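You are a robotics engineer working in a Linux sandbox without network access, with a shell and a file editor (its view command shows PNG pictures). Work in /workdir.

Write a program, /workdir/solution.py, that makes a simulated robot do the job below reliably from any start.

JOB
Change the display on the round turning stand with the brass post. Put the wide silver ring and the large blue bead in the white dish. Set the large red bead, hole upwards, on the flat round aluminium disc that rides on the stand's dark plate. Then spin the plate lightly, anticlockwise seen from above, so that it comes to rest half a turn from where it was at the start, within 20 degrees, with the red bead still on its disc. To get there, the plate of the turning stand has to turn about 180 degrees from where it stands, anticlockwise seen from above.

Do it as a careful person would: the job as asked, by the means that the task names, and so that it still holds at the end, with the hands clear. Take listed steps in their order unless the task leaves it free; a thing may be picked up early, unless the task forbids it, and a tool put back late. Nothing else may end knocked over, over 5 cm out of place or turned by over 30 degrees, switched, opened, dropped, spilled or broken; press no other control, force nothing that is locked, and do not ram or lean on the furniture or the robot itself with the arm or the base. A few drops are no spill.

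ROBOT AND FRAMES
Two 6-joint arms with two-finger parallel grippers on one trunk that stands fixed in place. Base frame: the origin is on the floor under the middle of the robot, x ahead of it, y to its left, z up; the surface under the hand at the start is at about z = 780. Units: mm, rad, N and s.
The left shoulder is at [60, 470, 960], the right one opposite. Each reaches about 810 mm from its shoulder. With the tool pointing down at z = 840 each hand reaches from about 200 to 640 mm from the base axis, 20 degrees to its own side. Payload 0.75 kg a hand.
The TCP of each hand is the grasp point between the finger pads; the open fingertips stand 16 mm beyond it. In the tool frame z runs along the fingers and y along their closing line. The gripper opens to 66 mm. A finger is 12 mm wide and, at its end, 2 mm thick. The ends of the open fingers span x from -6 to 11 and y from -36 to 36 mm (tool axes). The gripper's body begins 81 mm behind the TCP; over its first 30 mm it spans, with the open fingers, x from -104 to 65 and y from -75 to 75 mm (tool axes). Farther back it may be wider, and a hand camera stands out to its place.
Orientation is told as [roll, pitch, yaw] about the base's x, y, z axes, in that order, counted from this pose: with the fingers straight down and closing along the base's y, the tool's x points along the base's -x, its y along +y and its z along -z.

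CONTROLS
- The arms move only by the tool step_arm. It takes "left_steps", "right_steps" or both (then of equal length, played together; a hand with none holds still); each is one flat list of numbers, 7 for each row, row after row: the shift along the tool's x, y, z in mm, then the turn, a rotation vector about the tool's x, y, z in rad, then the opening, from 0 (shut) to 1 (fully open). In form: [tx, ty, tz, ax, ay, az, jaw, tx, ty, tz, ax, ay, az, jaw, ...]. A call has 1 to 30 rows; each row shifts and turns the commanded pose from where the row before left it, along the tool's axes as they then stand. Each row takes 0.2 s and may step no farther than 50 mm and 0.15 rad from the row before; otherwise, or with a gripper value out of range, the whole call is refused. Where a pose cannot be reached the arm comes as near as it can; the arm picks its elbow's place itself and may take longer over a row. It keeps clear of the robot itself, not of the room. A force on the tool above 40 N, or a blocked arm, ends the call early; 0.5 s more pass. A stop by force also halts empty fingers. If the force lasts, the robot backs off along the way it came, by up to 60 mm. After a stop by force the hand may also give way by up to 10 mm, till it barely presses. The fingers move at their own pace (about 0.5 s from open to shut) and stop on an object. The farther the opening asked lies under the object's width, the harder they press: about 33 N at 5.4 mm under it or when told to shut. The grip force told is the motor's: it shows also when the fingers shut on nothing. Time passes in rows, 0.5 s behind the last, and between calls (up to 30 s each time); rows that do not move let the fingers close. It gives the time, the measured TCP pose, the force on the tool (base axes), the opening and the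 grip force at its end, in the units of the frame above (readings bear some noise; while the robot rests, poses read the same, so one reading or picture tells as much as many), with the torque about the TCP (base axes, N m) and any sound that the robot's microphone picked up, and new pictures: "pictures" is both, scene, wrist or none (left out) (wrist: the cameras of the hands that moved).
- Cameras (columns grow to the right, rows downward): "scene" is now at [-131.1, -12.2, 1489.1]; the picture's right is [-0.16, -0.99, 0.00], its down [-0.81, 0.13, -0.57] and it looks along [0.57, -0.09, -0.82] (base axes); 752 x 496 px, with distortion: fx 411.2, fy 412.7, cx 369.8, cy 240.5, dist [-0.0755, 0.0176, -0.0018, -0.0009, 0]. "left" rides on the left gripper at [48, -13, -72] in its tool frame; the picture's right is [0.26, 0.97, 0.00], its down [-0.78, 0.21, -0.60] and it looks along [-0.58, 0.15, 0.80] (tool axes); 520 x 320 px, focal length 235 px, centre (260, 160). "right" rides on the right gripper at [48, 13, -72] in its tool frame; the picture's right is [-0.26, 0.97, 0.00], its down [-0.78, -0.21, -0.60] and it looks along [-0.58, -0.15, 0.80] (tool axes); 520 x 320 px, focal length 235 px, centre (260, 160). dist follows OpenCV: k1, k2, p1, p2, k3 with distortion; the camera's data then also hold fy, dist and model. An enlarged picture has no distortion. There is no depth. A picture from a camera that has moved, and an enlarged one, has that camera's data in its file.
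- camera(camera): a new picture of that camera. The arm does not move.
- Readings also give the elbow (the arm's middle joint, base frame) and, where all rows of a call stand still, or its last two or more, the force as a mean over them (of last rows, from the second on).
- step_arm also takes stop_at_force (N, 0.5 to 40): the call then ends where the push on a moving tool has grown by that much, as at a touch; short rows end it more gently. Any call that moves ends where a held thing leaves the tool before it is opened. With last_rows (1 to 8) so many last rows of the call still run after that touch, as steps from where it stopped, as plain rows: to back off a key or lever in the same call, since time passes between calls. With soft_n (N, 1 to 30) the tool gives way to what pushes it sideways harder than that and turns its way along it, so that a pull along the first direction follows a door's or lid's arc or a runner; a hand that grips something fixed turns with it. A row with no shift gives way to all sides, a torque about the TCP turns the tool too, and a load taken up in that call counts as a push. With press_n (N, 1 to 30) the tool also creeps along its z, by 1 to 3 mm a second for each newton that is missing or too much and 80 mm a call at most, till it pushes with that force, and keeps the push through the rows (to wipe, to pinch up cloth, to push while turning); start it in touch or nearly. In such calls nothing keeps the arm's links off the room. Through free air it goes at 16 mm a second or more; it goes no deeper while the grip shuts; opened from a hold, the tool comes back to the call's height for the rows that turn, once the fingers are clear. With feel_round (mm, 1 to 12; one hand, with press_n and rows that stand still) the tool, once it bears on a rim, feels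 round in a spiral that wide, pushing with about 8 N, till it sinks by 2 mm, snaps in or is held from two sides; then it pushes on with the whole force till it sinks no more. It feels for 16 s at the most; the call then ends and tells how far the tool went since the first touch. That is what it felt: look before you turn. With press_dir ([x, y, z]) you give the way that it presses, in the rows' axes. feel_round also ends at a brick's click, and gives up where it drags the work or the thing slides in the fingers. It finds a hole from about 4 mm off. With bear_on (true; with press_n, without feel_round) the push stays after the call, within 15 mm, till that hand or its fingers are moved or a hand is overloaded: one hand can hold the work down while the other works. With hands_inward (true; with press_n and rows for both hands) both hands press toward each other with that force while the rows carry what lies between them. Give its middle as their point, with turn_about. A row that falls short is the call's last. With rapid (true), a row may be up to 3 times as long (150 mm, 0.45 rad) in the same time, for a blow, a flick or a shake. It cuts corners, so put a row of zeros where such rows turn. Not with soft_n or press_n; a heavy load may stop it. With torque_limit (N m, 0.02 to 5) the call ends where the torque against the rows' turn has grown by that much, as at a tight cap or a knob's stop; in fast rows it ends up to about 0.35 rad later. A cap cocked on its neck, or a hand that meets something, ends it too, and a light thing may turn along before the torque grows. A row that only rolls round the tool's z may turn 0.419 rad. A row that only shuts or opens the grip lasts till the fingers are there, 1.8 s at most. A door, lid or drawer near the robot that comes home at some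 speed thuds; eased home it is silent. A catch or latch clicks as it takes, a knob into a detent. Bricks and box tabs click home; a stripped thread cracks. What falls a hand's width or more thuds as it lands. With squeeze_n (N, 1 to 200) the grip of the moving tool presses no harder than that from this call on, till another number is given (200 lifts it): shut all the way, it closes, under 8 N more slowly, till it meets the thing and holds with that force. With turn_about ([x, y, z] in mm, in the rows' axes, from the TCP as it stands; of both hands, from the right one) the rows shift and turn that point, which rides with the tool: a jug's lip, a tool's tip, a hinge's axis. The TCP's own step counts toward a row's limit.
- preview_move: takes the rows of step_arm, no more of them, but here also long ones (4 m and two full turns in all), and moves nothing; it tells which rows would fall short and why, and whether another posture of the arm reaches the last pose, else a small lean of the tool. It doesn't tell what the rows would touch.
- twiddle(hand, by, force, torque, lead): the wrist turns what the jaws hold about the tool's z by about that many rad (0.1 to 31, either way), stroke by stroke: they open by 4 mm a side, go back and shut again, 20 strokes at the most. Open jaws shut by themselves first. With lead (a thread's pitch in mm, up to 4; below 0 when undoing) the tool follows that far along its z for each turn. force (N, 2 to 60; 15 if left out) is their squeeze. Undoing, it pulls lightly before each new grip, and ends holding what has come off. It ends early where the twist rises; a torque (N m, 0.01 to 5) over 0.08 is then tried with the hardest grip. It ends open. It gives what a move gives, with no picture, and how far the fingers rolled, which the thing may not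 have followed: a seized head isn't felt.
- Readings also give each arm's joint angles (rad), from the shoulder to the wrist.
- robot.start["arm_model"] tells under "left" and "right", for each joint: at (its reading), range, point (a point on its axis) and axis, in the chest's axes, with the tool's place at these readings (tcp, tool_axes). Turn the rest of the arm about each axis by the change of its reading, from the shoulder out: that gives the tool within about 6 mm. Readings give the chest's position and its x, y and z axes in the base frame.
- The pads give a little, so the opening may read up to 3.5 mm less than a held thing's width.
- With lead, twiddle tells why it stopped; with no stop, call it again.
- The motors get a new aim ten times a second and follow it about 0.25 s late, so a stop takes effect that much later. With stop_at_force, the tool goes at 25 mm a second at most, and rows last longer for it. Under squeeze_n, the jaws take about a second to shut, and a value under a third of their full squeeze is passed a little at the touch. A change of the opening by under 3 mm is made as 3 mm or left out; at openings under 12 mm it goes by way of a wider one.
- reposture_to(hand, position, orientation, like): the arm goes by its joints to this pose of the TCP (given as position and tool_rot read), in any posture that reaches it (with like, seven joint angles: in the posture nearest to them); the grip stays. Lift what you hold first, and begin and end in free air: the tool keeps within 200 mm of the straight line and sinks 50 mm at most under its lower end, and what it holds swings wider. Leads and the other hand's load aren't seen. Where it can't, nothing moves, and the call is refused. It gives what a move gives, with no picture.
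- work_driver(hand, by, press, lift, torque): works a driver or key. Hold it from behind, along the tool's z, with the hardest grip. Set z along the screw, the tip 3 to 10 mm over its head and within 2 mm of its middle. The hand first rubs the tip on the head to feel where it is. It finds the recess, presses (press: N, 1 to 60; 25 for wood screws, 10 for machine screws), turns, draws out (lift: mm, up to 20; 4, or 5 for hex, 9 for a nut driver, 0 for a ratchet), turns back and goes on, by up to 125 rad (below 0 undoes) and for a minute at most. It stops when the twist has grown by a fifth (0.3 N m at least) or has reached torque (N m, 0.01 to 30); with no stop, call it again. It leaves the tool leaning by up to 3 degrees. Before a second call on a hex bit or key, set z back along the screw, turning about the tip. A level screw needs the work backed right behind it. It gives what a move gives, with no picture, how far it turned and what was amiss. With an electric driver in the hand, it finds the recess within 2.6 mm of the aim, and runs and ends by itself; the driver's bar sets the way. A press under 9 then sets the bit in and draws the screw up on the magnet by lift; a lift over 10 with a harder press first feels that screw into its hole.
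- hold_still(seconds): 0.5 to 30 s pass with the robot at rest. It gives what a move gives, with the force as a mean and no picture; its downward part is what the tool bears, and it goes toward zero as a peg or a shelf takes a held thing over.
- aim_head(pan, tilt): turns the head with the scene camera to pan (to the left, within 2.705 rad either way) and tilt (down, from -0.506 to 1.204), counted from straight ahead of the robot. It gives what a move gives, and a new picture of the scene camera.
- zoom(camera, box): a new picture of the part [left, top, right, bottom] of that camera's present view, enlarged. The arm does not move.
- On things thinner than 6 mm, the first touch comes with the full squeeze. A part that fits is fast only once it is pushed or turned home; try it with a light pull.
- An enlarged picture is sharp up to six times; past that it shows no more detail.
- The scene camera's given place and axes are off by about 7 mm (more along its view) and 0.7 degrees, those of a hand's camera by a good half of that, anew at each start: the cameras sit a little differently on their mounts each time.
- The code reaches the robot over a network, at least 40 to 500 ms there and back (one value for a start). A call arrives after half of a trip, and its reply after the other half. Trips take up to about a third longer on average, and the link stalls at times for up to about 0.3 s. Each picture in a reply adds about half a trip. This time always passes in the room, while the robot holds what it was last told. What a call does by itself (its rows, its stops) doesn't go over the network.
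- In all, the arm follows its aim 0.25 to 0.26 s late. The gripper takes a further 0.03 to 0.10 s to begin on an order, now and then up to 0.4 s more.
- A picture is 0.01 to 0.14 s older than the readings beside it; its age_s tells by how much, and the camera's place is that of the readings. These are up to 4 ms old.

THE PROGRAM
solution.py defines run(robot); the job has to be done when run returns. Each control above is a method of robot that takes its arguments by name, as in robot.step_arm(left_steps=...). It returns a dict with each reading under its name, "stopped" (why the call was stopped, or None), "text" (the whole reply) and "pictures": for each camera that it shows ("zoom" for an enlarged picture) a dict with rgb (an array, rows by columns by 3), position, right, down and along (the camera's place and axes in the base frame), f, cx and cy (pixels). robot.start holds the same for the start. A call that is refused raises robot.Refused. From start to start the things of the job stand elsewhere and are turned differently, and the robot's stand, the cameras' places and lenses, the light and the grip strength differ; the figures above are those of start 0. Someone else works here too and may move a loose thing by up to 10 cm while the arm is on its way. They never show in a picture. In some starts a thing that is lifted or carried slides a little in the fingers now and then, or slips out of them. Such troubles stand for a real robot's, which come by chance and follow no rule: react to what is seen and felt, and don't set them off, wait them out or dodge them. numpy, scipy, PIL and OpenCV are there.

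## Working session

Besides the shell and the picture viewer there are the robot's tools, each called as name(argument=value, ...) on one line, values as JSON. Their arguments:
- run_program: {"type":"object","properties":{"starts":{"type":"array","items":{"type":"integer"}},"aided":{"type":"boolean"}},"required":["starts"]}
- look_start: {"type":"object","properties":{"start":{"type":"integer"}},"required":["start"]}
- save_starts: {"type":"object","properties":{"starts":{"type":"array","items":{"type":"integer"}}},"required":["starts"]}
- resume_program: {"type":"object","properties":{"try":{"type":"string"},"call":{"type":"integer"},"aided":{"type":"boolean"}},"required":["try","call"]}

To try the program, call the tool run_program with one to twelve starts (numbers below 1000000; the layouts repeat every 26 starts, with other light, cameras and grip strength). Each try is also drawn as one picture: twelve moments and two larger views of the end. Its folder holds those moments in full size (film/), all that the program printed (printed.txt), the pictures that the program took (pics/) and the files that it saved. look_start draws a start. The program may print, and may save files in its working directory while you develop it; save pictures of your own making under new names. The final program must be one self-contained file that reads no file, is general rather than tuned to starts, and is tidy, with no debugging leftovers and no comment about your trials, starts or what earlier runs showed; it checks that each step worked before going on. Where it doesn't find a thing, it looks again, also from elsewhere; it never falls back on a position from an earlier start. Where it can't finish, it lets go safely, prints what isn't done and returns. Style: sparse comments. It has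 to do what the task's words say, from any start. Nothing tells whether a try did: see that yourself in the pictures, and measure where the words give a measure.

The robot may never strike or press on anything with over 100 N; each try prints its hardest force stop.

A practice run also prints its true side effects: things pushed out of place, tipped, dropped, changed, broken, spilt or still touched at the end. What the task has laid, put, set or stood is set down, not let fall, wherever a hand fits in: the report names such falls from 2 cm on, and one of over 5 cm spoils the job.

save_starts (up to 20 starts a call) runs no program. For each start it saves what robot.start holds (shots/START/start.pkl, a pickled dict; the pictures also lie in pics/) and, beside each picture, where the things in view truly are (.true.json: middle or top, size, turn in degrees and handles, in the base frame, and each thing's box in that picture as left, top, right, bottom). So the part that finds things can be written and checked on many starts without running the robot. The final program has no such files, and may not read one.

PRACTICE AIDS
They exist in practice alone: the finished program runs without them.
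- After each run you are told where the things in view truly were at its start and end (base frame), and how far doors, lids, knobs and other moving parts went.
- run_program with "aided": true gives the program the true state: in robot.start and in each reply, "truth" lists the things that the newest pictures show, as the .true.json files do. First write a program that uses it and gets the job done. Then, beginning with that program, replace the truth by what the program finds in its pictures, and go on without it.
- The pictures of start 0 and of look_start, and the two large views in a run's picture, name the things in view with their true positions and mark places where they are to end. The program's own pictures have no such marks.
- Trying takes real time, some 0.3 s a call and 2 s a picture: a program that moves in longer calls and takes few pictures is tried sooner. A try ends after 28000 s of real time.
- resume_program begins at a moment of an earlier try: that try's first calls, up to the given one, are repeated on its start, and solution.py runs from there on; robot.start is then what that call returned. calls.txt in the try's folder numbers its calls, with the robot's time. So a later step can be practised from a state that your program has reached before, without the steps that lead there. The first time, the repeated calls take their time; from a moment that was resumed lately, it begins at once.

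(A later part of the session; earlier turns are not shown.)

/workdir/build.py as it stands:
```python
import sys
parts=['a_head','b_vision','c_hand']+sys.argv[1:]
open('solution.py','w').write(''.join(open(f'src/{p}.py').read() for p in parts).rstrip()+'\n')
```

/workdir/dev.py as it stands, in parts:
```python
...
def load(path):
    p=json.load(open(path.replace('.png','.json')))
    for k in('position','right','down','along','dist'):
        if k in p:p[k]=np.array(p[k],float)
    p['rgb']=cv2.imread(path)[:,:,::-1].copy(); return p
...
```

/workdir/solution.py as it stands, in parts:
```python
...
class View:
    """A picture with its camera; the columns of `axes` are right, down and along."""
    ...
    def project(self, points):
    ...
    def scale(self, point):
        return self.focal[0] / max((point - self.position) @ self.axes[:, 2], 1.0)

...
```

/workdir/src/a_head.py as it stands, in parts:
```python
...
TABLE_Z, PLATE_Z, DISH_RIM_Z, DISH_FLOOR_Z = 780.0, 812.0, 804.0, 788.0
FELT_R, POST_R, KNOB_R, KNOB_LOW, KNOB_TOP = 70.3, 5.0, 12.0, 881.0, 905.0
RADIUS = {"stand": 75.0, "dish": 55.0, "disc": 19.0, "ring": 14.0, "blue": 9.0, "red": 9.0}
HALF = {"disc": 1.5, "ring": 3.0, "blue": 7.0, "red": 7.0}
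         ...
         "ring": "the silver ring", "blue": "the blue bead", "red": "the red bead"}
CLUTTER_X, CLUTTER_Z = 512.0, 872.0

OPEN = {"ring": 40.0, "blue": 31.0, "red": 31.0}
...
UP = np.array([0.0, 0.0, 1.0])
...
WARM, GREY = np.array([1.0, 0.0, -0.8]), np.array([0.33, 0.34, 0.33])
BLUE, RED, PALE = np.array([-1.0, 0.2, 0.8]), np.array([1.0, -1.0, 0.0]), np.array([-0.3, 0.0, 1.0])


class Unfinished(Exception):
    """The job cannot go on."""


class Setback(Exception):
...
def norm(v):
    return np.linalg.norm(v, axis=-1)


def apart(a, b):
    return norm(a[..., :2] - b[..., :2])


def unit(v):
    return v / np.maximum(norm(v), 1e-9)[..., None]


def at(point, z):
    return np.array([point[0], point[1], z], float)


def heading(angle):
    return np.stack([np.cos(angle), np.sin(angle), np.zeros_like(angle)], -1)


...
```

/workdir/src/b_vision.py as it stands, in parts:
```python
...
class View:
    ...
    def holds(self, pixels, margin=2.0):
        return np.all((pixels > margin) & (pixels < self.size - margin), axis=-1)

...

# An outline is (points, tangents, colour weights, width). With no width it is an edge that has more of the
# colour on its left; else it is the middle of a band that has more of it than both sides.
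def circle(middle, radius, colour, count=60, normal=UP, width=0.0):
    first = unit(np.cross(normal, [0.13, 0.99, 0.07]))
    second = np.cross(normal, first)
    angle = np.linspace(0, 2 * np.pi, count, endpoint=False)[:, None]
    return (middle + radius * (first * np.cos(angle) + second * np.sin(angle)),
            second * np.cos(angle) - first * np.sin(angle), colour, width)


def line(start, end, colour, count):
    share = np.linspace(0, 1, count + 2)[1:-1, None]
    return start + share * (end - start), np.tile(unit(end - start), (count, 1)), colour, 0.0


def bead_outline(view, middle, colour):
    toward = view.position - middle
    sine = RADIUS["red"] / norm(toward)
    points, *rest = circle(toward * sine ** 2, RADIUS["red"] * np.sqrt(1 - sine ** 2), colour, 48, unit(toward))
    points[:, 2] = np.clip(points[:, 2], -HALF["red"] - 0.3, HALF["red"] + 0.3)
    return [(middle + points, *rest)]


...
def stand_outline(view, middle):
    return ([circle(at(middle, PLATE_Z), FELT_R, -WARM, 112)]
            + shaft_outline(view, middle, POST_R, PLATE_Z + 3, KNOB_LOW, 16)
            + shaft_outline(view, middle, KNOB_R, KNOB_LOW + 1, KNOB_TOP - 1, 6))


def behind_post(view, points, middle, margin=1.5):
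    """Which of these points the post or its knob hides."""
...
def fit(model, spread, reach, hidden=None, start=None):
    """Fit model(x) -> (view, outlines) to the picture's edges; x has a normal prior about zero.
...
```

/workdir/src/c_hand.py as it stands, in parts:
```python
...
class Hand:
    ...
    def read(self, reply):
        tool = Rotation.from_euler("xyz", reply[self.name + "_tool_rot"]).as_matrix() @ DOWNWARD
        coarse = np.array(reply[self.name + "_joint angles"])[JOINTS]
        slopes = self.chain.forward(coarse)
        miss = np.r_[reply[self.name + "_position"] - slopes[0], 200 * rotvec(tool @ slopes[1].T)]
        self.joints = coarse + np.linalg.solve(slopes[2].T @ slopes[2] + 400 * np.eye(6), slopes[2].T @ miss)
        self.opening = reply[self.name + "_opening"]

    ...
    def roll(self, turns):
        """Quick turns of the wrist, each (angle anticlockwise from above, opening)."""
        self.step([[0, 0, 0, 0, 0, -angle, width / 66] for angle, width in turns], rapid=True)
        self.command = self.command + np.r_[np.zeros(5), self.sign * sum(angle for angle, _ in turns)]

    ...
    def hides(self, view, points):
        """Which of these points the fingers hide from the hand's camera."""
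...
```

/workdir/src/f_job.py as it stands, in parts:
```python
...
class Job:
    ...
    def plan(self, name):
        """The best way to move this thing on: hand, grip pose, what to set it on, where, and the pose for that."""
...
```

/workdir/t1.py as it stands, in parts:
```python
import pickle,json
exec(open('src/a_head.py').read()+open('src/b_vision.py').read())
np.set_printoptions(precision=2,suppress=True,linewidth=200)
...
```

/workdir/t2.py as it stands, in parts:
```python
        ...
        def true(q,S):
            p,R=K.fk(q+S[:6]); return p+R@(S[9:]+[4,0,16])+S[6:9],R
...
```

View /workdir/pics/m.png

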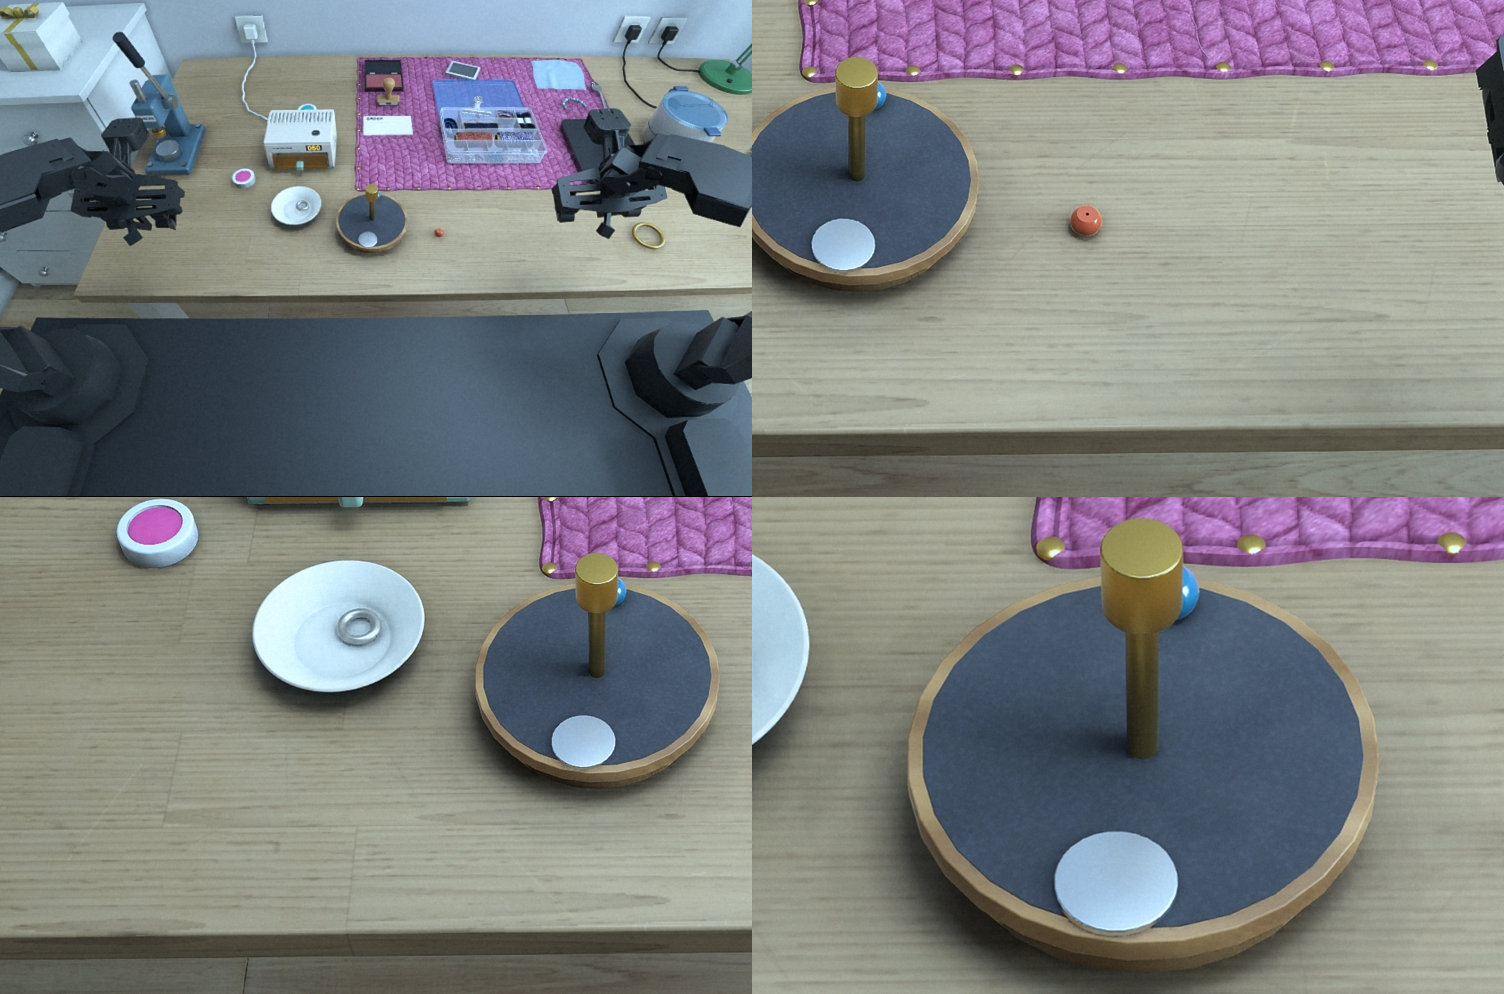

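```bash
cd /workdir && python build.py d_bench e_plan f_job && cp solution.py /tmp/sol.py && python build.py d_bench e_plan f_job x_dbg x_aid && cat > t6.py <<'E'
import pickle,numpy as np,cv2,glob,sys,json
sys.path.insert(0,'/tmp')
from sol import *
rows=[]
for f in sorted(glob.glob('runs/01[27]*/scene.pkl')):
    S=pickle.load(open(f,'rb')); row=[]
    for k,which,name,half in ((0,3,'stand',80),(1,2,'dish',65),(-1,2,'dish',65),(-1,3,'stand',80),(0,1,'red',30)):
        v=View(S[k][0][which]); c=np.array(S[k][1][name]['centre']); u=v.project(c); w=half*v.scale(c)
        M=np.array([[100/w,0,100-u[0]*100/w],[0,100/w,100-u[1]*100/w]])
        row.append(cv2.warpAffine(v.rgb,M,(200,200),flags=cv2.INTER_CUBIC))
    rows.append(np.vstack(row))
cv2.imwrite('pics/m.png',np.hstack(rows)[:,:,::-1])
for s in range(26):
    fs=glob.glob(f'shots/{s}/**/*scene.true.json',recursive=True)
    T=json.load(open(fs[0])); T=T if isinstance(T,list) else T.get('things',T)
    print(s,[(t['name'][:9],t.get('tilt'),t.get('foot_top_z')) for t in T if 'red cer' in t['name']],end='; ')
E
python t6.py
```

```text
0 [('large red', 0, [780.0, 794.0])]; 1 [('large red', 0, [780.0, 794.0])]; 2 [('large red', 0, [780.0, 794.0])]; 3 [('large red', 0, [780.0, 794.0])]; 4 [('large red', 0, [780.0, 794.0])]; 5 [('large red', 0, [780.0, 794.0])]; 6 [('large red', 0, [780.0, 794.0])]; 7 [('large red', 0, [780.0, 794.0])]; 8 [('large red', 0, [780.0, 794.0])]; 9 [('large red', 0, [780.0, 794.0])]; 10 [('large red', 0, [780.0, 794.0])]; 11 [('large red', 0, [780.0, 794.0])]; 12 [('large red', 0, [780.0, 794.0])]; 13 [('large red', 0, [780.0, 794.0])]; 14 [('large red', 0, [780.0, 794.0])]; 15 [('large red', 0, [780.0, 794.0])]; 16 [('large red', 0, [780.0, 794.0])]; 17 [('large red', 0, [780.0, 794.0])]; 18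 [('large red', 0, [780.0, 794.0])]; 19 [('large red', 0, [780.0, 794.0])]; 20 [('large red', 0, [780.0, 794.0])]; 21 [('large red', 0, [780.0, 794.0])]; 22 [('large red', 0, [780.0, 794.0])]; 23 [('large red', 0, [780.0, 794.0])]; 24 [('large red', 0, [780.0, 794.0])]; 25 [('large red', 0, [780.0, 794.0])]; 
```

View /workdir/pics/m.png

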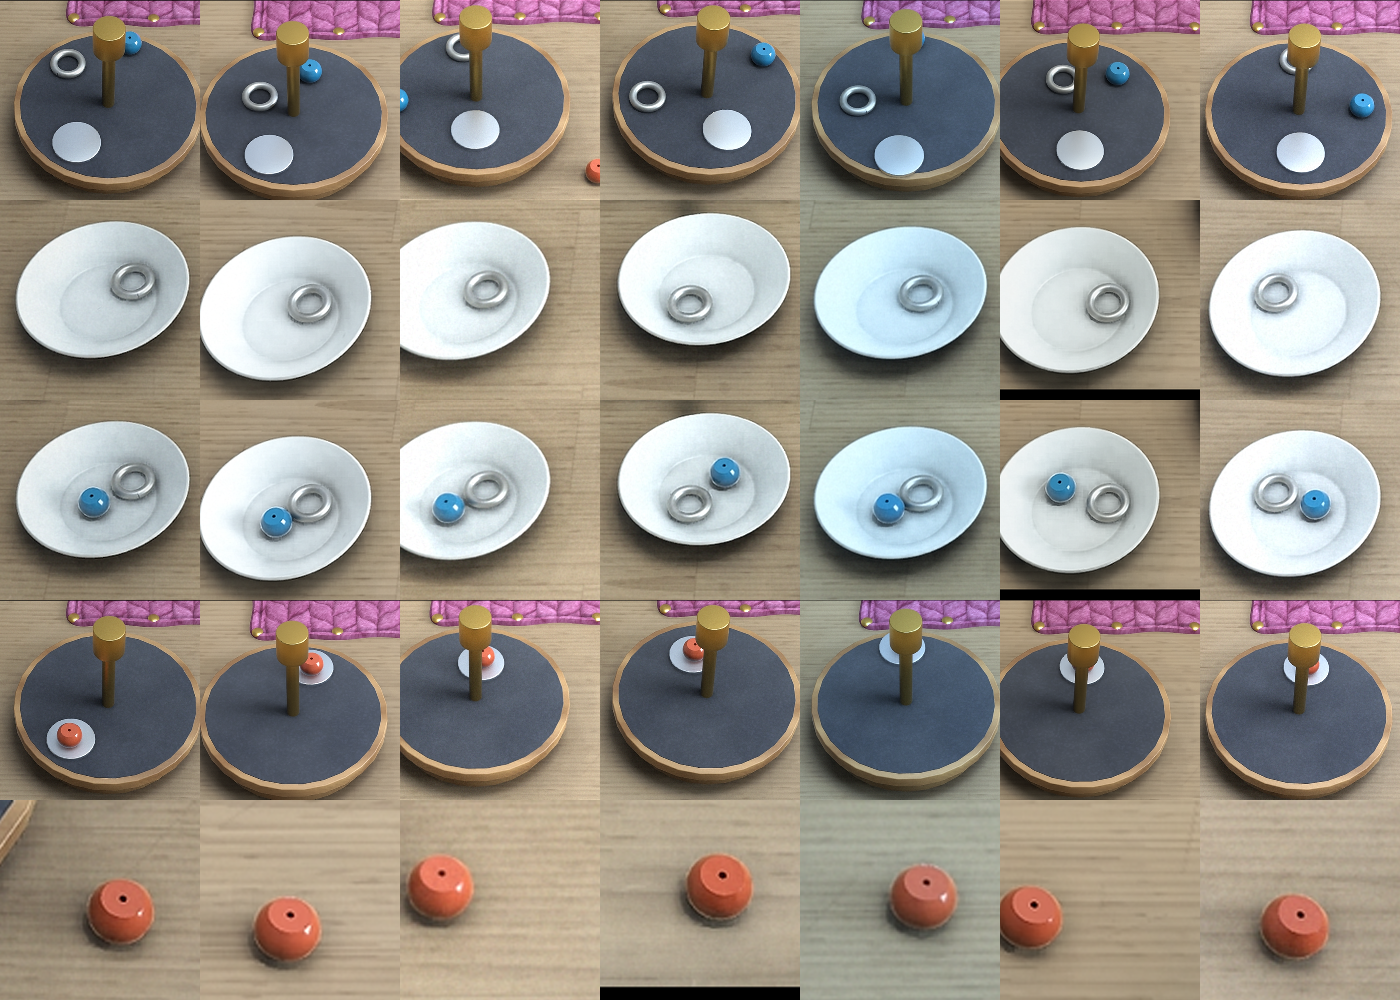

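```bash
cd /workdir && cp -r src src_v1 && python - <<'E'
import re
a=open('src/a_head.py').read()
a=a.replace('''CLUTTER_X, CLUTTER_Z = 512.0, 872.0
''','''CLUTTER_BEHIND, CLUTTER_Z = 152.0, 872.0
''')
a=a.replace('''np.array([-0.3, 0.0, 1.0])

''','''np.array([-0.3, 0.0, 1.0])

# Seen from above, a thing has more of its colour at the first radius than at the others.
PATTERNS = {"stand": (-WARM, 65, 73), "dish": (PALE, 50, 61), "disc": (GREY, 16, 22), "red": (RED, 5, 14),
            "blue": (BLUE, 5, 14), "ring": (GREY, 11, 7.3, 14.7)}

''',1)
open('src/a_head.py','w').write(a)
b=open('src/b_vision.py').read()
b=b.replace('''# An outline is (points''','''class Eye:
    """A camera at rest, with its whole view and the close-ups taken so far."""

    def __init__(self, robot, camera, wide):
        self.robot, self.camera, self.wide, self.close_ups = robot, camera, wide, []

    def close(self, point, radius):
        for view in self.close_ups:
            if view.holds(view.project(point), radius * view.scale(point)):
                return view
        half = self.wide.size / 2 / np.clip(2.4 / self.wide.scale(point), 1.1, 6)
        middle = np.clip(self.wide.project(point), half, self.wide.size - half)
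        reply = self.robot.zoom(camera=self.camera, box=[float(v) for v in np.r_[middle - half, middle + half]])
        self.close_ups.append(View(reply["pictures"]["zoom"], self.wide.position, self.wide.axes))
        return self.close_ups[-1]


# An outline is (points''')
open('src/b_vision.py','w').write(b)
E
cat > src/d_bench.py <<'E'


# ---------------------------------------------------------------- the bench and the things on it

class Bench:
    """Where the things are: the middles of the small ones, of the plate's top and of the dish's rim."""

    def __init__(self):
        self.places, self.hole = {}, UP

    def near(self, points, name, reach):
        return apart(points, self.places[name]) < reach if name in self.places else np.zeros(points.shape[:-1], bool)

    def resting(self, name, points):
        """The middle of this thing if it lay over these points."""
        if name not in HALF:
            height = np.full(points.shape[:-1], PLATE_Z if name == "stand" else DISH_RIM_Z)
        else:
            height = np.where(self.near(points, "stand", RADIUS["stand"] - 2), PLATE_Z, TABLE_Z)
            height = np.where(self.near(points, "dish", RADIUS["dish"] - 5), DISH_FLOOR_Z, height)
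            height = height + HALF[name] + 2 * HALF["disc"] * (self.near(points, "disc", 17) & (name != "disc"))
        return np.concatenate([points[..., :2], height[..., None]], -1)

    def outline(self, view, name, place):
        if name == "stand":
            return stand_outline(view, place)
        if name == "dish":
            return [circle(place, RADIUS[name], PALE, 96)]
        if name == "ring":
            return [circle(place + 0.8 * UP, RADIUS[name] - HALF[name], GREY, 48, width=2 * HALF[name])]
        if name == "disc":
            return [circle(place + HALF[name] * UP, RADIUS[name], GREY, 48)]
        return bead_outline(view, place, PATTERNS[name][0])

    def covered(self, view, points):
        """Which of these points the stand's post or a bead hides."""
        hidden = np.zeros(len(points), bool)
        for name, place in self.places.items():
            if name == "stand":
                hidden |= behind_post(view, points, place)
            elif name in ("blue", "red"):
                rays, toward = points - view.position, place - view.position
                hidden |= ((norm(np.cross(unit(rays), toward)) < RADIUS[name] + 1) & (norm(rays) > norm(toward))
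                           & (norm(points - place) > RADIUS[name] + 4))
        return hidden

    def guesses(self, view, name, middle, half):
        """The few places on the level of `middle` where the picture looks most like this thing."""
        (colour, *radii), step = PATTERNS[name], 1.0 if name in HALF else 2.5
        points, colours, seen = view.plan(middle, np.add(half, max(radii)), step)
        seen &= ~self.covered(view, points.reshape(-1, 3)).reshape(seen.shape)
        level, score = np.where(seen, colours @ colour, np.nan), 0
        for way in heading(np.radians(np.arange(0, 360, 15))):
            inner, *outer = (np.roll(level, np.rint(-r * way[:2] / step).astype(int), (0, 1)) for r in radii)
            score = score + np.nan_to_num(np.tanh((inner - np.max(outer, axis=0)) / 40)) / 24
        places = self.resting(name, points)
        score *= np.all(np.abs(points - middle)[..., :2] <= half, -1) & (np.abs(places[..., 2] - middle[2]) < 4)
        for _ in range(3):
            best = np.unravel_index(np.argmax(score), score.shape)
            self.last_score = score[best]
            if score[best] > 0.25:
                yield places[best]
            score[apart(points, points[best]) < RADIUS[name]] = 0

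    def confirm(self, view, name, guess):
        """The thing's exact place, if the picture shows its outline near the guess."""
        def model(x):
            seen_by = View(view.picture, view.position + x[2] * (guess - view.position), view.axes)
            return seen_by, self.outline(seen_by, name, guess + at(x, 0))

        x, _, counts = fit(model, [4, 4, 0.012], 10, self.covered)
        agree, visible = counts.sum(axis=0)
        self.last_fit = agree, visible, x[2]
        return self.resting(name, guess + at(x, 0)) if agree >= max(0.6 * visible, 20) else None

    def find(self, eye, name):
        """Seek a thing on the plate, in the dish and on the table, and note its place."""
        regions = [(base, self.places[base], RADIUS[base]) for base in ("stand", "dish")
                   if base in self.places and name in HALF]
        for base, middle, half in regions + [(None, np.array([390.0, 0.0, 0.0]), (220, 420))]:
            if base and not eye.wide.holds(eye.wide.project(middle)):
                continue
            ground = {"stand": PLATE_Z, "dish": DISH_FLOOR_Z, None: TABLE_Z}[base]
            middle = at(middle, ground + HALF[name]) if name in HALF else self.resting(name, middle)
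            for guess in self.guesses(eye.close(middle, half) if base else eye.wide, name, middle, half):
                view = eye.close(guess, RADIUS[name] + 5)
                place = self.confirm(view, name, guess)
                if place is not None:
                    self.places[name] = place
                    return

    def obstacles(self, *without):
        """Points to keep away from, and by how much."""
        stand = self.places["stand"]
        parts = [(line(stand, at(stand, KNOB_LOW), None, 11)[0], POST_R + 4)]
        parts += [(circle(at(stand, z), KNOB_R, None, 12)[0], 4) for z in (KNOB_LOW, KNOB_TOP - 12, KNOB_TOP)]
        parts += [(circle(stand - 12 * UP, r, None, 64)[0], 0) for r in (RADIUS["stand"] + 2, 55)]
        parts += [(line(np.array([x, -400, z]), np.array([x, 400, z]), None, 50)[0], 4)
                  for x, z in zip(stand[0] + CLUTTER_BEHIND + np.array([0, 22, 22]), (815, 845, CLUTTER_Z))]
        for name, place in self.places.items():
            if name == "dish":
                parts += [(circle(place - depth * UP, r, None, 48)[0], 2) for depth, r in ((0, 54), (9, 45))]
            elif name in ("ring", "disc") and name not in without:
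                parts.append((circle(place, RADIUS[name] - HALF[name], None, 28)[0], HALF[name] + 0.5))
            elif name in HALF and name not in without:
                parts.append((place[None], RADIUS[name] + 1))
        return np.concatenate([p for p, _ in parts]), np.concatenate([np.full(len(p), r) for p, r in parts])

    def bare(self, point):
        return point[0] > 255 and all(apart(point, p) > RADIUS[n] + 28 for n, p in self.places.items())
E
cat > lib.sh <<'E'
#!/bin/bash
cat src/a_head.py src/b_vision.py src/c_hand.py src/d_bench.py src/e_plan.py src/f_job.py > /tmp/sol.py
E
chmod +x lib.sh; ./lib.sh; cat > t7.py <<'E'
import pickle,numpy as np,cv2,glob,sys,json,time
sys.path.insert(0,'/tmp')
from sol import *
np.set_printoptions(precision=1,suppress=True,linewidth=200)
class Mock:
    def __init__(s,pics): s.views=[View(p) for p in pics]; s.wide=s.views[0]
    def close(s,point,radius):
        for v in s.views[::-1]:
            if v.holds(v.project(point),min(radius,60)*v.scale(point)*0.7): return v
        return s.wide
for f in sorted(glob.glob('runs/01[27]*/scene.pkl')):
    print(f)
    for k,(pics,T) in enumerate(pickle.load(open(f,'rb'))):
        b=Bench(); e=Mock(pics); out=[]; t=time.time()
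        for n in PATTERNS:
            b.last_fit=(0,0,0); b.find(e,n)
            if n in b.places:
                d=(b.places[n]-np.array(T[n]['centre']))[:2]
                if n=='stand': d0=d
                else: d=d-d0
                out.append(f"{n[:2]} {d[0]:.1f},{d[1]:.1f} s{b.last_score:.2f} {b.last_fit[0]}/{b.last_fit[1]}")
            else: out.append(f"{n} MISSING {b.last_fit[:2]}")
        if k in(0,1,3) or 'MISS' in ''.join(out) or k>=4: print(k,' | '.join(out),f'{time.time()-t:.1f}s')
E
python t7.py
```

```text
runs/012_start0/scene.pkl
0 st -1.9,-6.3 s0.82 135/156 | di 3.3,1.3 s0.98 96/96 | di -0.4,0.7 s1.00 48/48 | re -2.0,-0.6 s0.91 40/48 | bl -0.1,-1.6 s0.66 25/29 | ri 0.0,-0.4 s0.97 48/48 0.5s
1 st -2.0,-6.3 s0.86 133/156 | di 3.6,1.9 s0.98 96/96 | di -0.3,1.2 s1.00 48/48 | re -2.1,-0.5 s0.91 40/48 | bl -0.3,-1.8 s0.99 34/48 | ri 2.1,0.5 s0.39 48/48 0.5s
3 st -2.0,-6.3 s0.86 137/156 | di 3.8,1.7 s0.98 96/96 | di -0.8,0.3 s1.00 48/48 | re -2.0,-0.7 s0.91 31/48 | bl 4.4,1.8 s0.97 48/48 | ri 2.2,0.4 s0.35 46/48 0.6s
4 st -2.0,-6.3 s0.86 137/156 | di 3.7,1.7 s0.98 96/96 | di -0.1,1.2 s0.99 48/48 | re 0.7,0.4 s0.99 33/48 | bl 4.5,1.8 s0.97 47/48 | ri 2.3,0.4 s0.36 46/48 0.3s
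runs/017_start1/scene.pkl
0 st -11.3,5.3 s0.90 142/156 | di -0.9,-0.4 s0.99 96/96 | di -0.3,-0.2 s1.00 48/48 | re 0.4,-0.9 s0.91 47/48 | bl -0.3,-0.8 s0.66 29/31 | ri -0.9,-0.3 s0.98 48/48 0.5s
1 st -11.3,5.3 s0.89 143/156 | di -0.8,-0.4 s0.98 96/96 | di -0.3,-0.1 s1.00 48/48 | re 0.3,-0.7 s0.92 48/48 | bl -0.3,-0.9 s0.66 31/32 | ri -1.2,-0.7 s0.38 44/48 0.5s
3 st -11.3,5.3 s0.89 143/156 | di -0.8,-0.5 s0.98 96/96 | di -0.2,0.2 s1.00 48/48 | re 0.3,-0.7 s0.92 48/48 | bl -0.1,0.2 s0.99 46/48 | ri -2.0,-0.9 s0.37 45/48 0.5s
4 st -11.3,5.3 s0.89 143/156 | di -0.8,-0.5 s0.98 96/96 | di -0.5,-0.4 s0.98 43/48 | re 1.0,-0.5 s0.99 37/48 | bl -0.1,0.1 s0.99 48/48 | ri -2.1,-0.8 s0.37 45/48 0.2s
5 st -11.0,5.7 s0.86 142/156 | di -1.1,-0.9 s0.98 96/96 | di -0.9,-0.0 s0.57 27/27 | re -0.5,-1.5 s0.74 30/34 | bl -0.4,-0.3 s0.99 46/48 | ri 108.9,-219.1 s0.26 27/32 0.2s
runs/017_start11/scene.pkl
0 st 3.9,19.1 s0.83 102/156 | di -3.2,2.6 s0.98 94/96 | di -0.6,-0.6 s1.00 48/48 | re 0.4,-2.0 s0.87 34/48 | bl 197.6,115.0 s0.79 47/48 | ri 0.1,1.7 s0.45 23/23 0.8s
1 st 4.0,19.1 s0.84 101/156 | di -3.5,2.3 s0.98 88/96 | di -0.6,-0.6 s1.00 48/48 | re 0.6,-2.1 s0.86 34/48 | bl -1.0,0.3 s1.00 30/48 | ring MISSING (0, 0) 0.9s
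2 st 4.0,19.1 s0.84 103/156 | di -3.5,2.1 s0.98 84/96 | di -0.6,-0.3 s1.00 48/48 | re 0.4,-2.2 s0.87 33/48 | bl -3.0,2.9 s0.99 46/48 | ring MISSING (0, 0) 0.9s
3 st 4.1,19.2 s0.84 104/156 | di -3.5,2.1 s0.98 86/96 | di -0.7,-0.2 s0.99 48/48 | re 0.4,-1.5 s0.99 36/48 | bl -3.1,2.8 s0.99 44/48 | ring MISSING (0, 0) 0.6s
4 st 4.3,19.8 s0.83 96/156 | di -3.8,1.6 s0.98 88/96 | di -0.5,-0.1 s0.66 33/33 | red MISSING (np.int64(22), np.int64(48)) | bl -3.2,2.2 s0.99 42/48 | ring MISSING (0, 0) 0.9s
runs/017_start12/scene.pkl
0 st 7.5,-5.7 s0.86 131/156 | di 2.1,2.3 s0.99 96/96 | di -1.2,-0.2 s1.00 48/48 | re -2.8,-1.4 s0.94 34/48 | bl 0.4,-1.9 s0.99 30/48 | ri -0.7,0.6 s0.94 48/48 0.5s
1 st 7.7,-5.8 s0.86 134/156 | di 1.9,2.4 s0.99 96/96 | di -0.9,-0.2 s1.00 48/48 | re -2.7,-1.0 s0.94 39/48 | bl 0.9,-1.2 s0.99 32/48 | ring MISSING (0, 0) 0.9s
2 st 7.7,-5.9 s0.86 139/156 | di 1.9,2.4 s0.99 96/96 | di -1.2,0.6 s1.00 48/48 | re -2.9,-1.1 s0.94 37/48 | bl 0.0,2.1 s0.99 44/48 | ring MISSING (0, 0) 1.2s
3 st 7.7,-5.9 s0.86 137/156 | di 2.0,2.4 s0.98 96/96 | di -1.2,0.6 s1.00 48/48 | re -2.7,-0.9 s0.94 35/48 | bl 2.8,2.5 s0.98 48/48 | ring MISSING (0, 0) 1.0s
4 st 7.7,-5.8 s0.86 138/156 | di 2.0,2.4 s0.98 96/96 | di -1.4,0.4 s0.99 48/48 | re -0.2,-0.7 s0.99 38/48 | bl 2.7,2.4 s0.98 48/48 | ring MISSING (0, 0) 0.6s
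5 st 7.9,-5.5 s0.85 133/156 | di 1.8,2.1 s0.98 96/96 | di -0.3,-0.6 s0.58 27/27 | re 1.4,0.5 s0.60 24/29 | bl 2.6,2.1 s0.98 48/48 | ring MISSING (0, 0) 0.7s
runs/017_start14/scene.pkl
0 st 0.0,-4.7 s0.84 131/156 | di -2.1,2.2 s0.99 96/96 | di -1.2,-0.4 s0.99 47/48 | re 1.1,-3.1 s0.89 41/48 | bl 127.6,180.6 s0.87 47/48 | ri -1.1,0.3 s0.96 48/48 0.8s
1 st 0.0,-4.7 s0.83 129/156 | di -2.2,2.1 s0.99 96/96 | di -0.9,-0.7 s0.99 48/48 | re 1.1,-3.1 s0.89 41/48 | bl 127.8,183.7 s0.87 42/48 | ring MISSING (0, 0) 1.3s
2 st 0.0,-4.7 s0.83 128/156 | di -2.2,2.1 s0.99 96/96 | di -1.7,-0.3 s0.99 48/48 | re 0.9,-3.2 s0.89 44/48 | bl 0.4,-0.4 s0.62 23/24 | ring MISSING (0, 0) 0.9s
3 st 0.0,-4.7 s0.83 128/156 | di -2.2,2.1 s0.99 96/96 | di -1.7,-0.3 s0.99 48/48 | re 0.9,-3.1 s0.90 44/48 | bl 0.6,-1.0 s0.62 25/26 | ring MISSING (0, 0) 0.9s
4 st 0.0,-4.7 s0.84 127/156 | di -2.1,2.1 s0.99 96/96 | di -1.7,0.1 s0.99 48/48 | re 1.0,-3.1 s0.89 45/48 | bl 0.9,-0.4 s0.70 27/31 | ring MISSING (0, 0) 0.9s
5 st 0.0,-4.7 s0.83 126/156 | di -2.1,2.1 s0.99 96/96 | di -1.7,0.1 s0.99 47/48 | re 0.9,-3.2 s0.90 42/48 | bl -2.9,0.2 s0.99 48/48 | ring MISSING (0, 0) 1.2s
6 st 0.0,-4.7 s0.83 128/156 | di -2.2,2.1 s0.99 96/96 | di -1.7,0.1 s0.99 48/48 | re 0.9,-3.2 s0.89 42/48 | bl -2.2,2.4 s0.97 46/48 | ring MISSING (0, 0) 0.9s
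7 st -0.0,-4.8 s0.82 128/156 | di -2.1,2.1 s0.99 96/96 | di -1.5,-0.5 s0.97 48/48 | re -0.2,-1.1 s0.99 34/48 | bl -2.2,2.4 s0.97 48/48 | ring MISSING (0, 0) 0.7s
8 st 0.3,-4.5 s0.83 133/156 | di -2.4,1.9 s0.99 96/96 | di -0.7,-0.3 s0.45 26/26 | red MISSING (np.int64(22), np.int64(48)) | bl -2.5,2.2 s0.97 47/48 | ring MISSING (0, 0) 0.9s
runs/017_start3/scene.pkl
0 st -7.1,17.5 s0.79 97/156 | di 2.5,-3.6 s0.98 96/96 | di 0.4,-0.1 s1.00 43/48 | re 0.9,4.4 s0.89 48/48 | bl -1.5,0.8 s0.99 39/48 | ri -1.8,-0.1 s0.61 34/34 0.4s
1 st -6.9,17.4 s0.79 94/156 | di 2.4,-3.4 s0.98 96/96 | di 0.1,0.2 s1.00 47/48 | re 0.7,4.5 s0.89 48/48 | bl -1.5,1.0 s0.99 46/48 | ri 0.8,-2.9 s0.61 48/48 0.5s
3 st -6.9,17.4 s0.79 100/156 | di 2.3,-3.7 s0.98 96/96 | di 0.6,-0.3 s0.99 48/48 | re 1.3,-0.2 s0.99 38/48 | bl 1.6,-3.6 s0.99 48/48 | ri 1.8,-3.2 s0.63 48/48 0.2s
4 st -7.5,17.1 s0.80 100/156 | di 3.0,-3.4 s0.98 96/96 | disc MISSING (np.int64(19), np.int64(48)) | red MISSING (np.int64(20), np.int64(48)) | bl 2.2,-3.3 s0.99 47/48 | ri 2.4,-2.9 s0.63 48/48 0.9s
runs/017_start7/scene.pkl
0 st -9.0,1.5 s0.87 134/156 | di 1.7,-0.7 s0.99 96/96 | di 0.1,0.1 s1.00 47/48 | re -0.1,1.5 s0.91 48/48 | bl -0.3,-0.1 s0.99 36/48 | ring MISSING (0, 0) 0.9s
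1 st -9.0,1.5 s0.85 135/156 | di 1.8,-0.6 s0.99 96/96 | di 0.3,0.0 s1.00 47/48 | re -0.1,1.3 s0.91 44/48 | bl -0.4,0.4 s0.99 34/48 | ring MISSING (0, 0) 0.9s
2 st -9.0,1.5 s0.86 136/156 | di 1.7,-0.7 s0.98 96/96 | di 0.2,0.2 s1.00 43/48 | re -0.1,1.7 s0.90 48/48 | bl 1.2,-0.3 s0.99 48/48 | ring MISSING (0, 0) 0.9s
3 st -9.0,1.5 s0.86 137/156 | di 1.7,-0.7 s0.98 96/96 | di 0.3,0.7 s0.99 48/48 | re 0.4,-0.6 s1.00 38/48 | bl 1.3,-0.3 s0.99 48/48 | ring MISSING (0, 0) 0.6s
4 st -8.4,1.3 s0.85 128/156 | di 1.2,-0.6 s0.98 96/96 | di -1.9,0.7 s0.54 28/28 | red MISSING (np.int64(20), np.int64(48)) | bl 0.7,-0.1 s0.99 48/48 | ring MISSING (0, 0) 0.9s
```

```bash
cd /workdir && cat > t6.py <<'E'
import pickle,numpy as np,cv2,glob,sys,json
sys.path.insert(0,'/tmp')
from sol import *
exec(open('t7.py').read().split('for f in sorted')[0])
rows=[]
for f in sorted(glob.glob('runs/01[27]*/scene.pkl')):
    S=pickle.load(open(f,'rb')); row=[]
    pics,T=S[3]; b=Bench(); e=Mock(pics); b.find(e,'stand'); b.find(e,'dish')
    c=at(np.array(T['ring']['centre'])-np.array(T['dish']['centre'])+b.places['dish'],791)
    v=e.close(c,20); P,C,_=v.plan(c,25,0.25); im=C[::-1,::-1].astype(np.uint8)[:200,:200].copy()
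    row.append(im)
    P,C,_=v.plan(c,25,0.25); g=C@GREY; dog=cv2.GaussianBlur(g,(0,0),2)-cv2.GaussianBlur(g,(0,0),10)
    row.append(np.repeat(np.clip(128+dog*5,0,255)[::-1,::-1][:200,:200,None],3,2).astype(np.uint8))
    c=np.array([598,175,787.])+b.places['stand']*[1,1,0]-[410,0,0]; v=e.close(c,20); P,C,_=v.plan(c,50,0.5); row.append(C[::-1,::-1].astype(np.uint8)[:200,:200])
    rows.append(np.vstack(row))
cv2.imwrite('pics/m.png',np.hstack(rows)[:,:,::-1])
E
python t6.py
```

```text
(no output)
```

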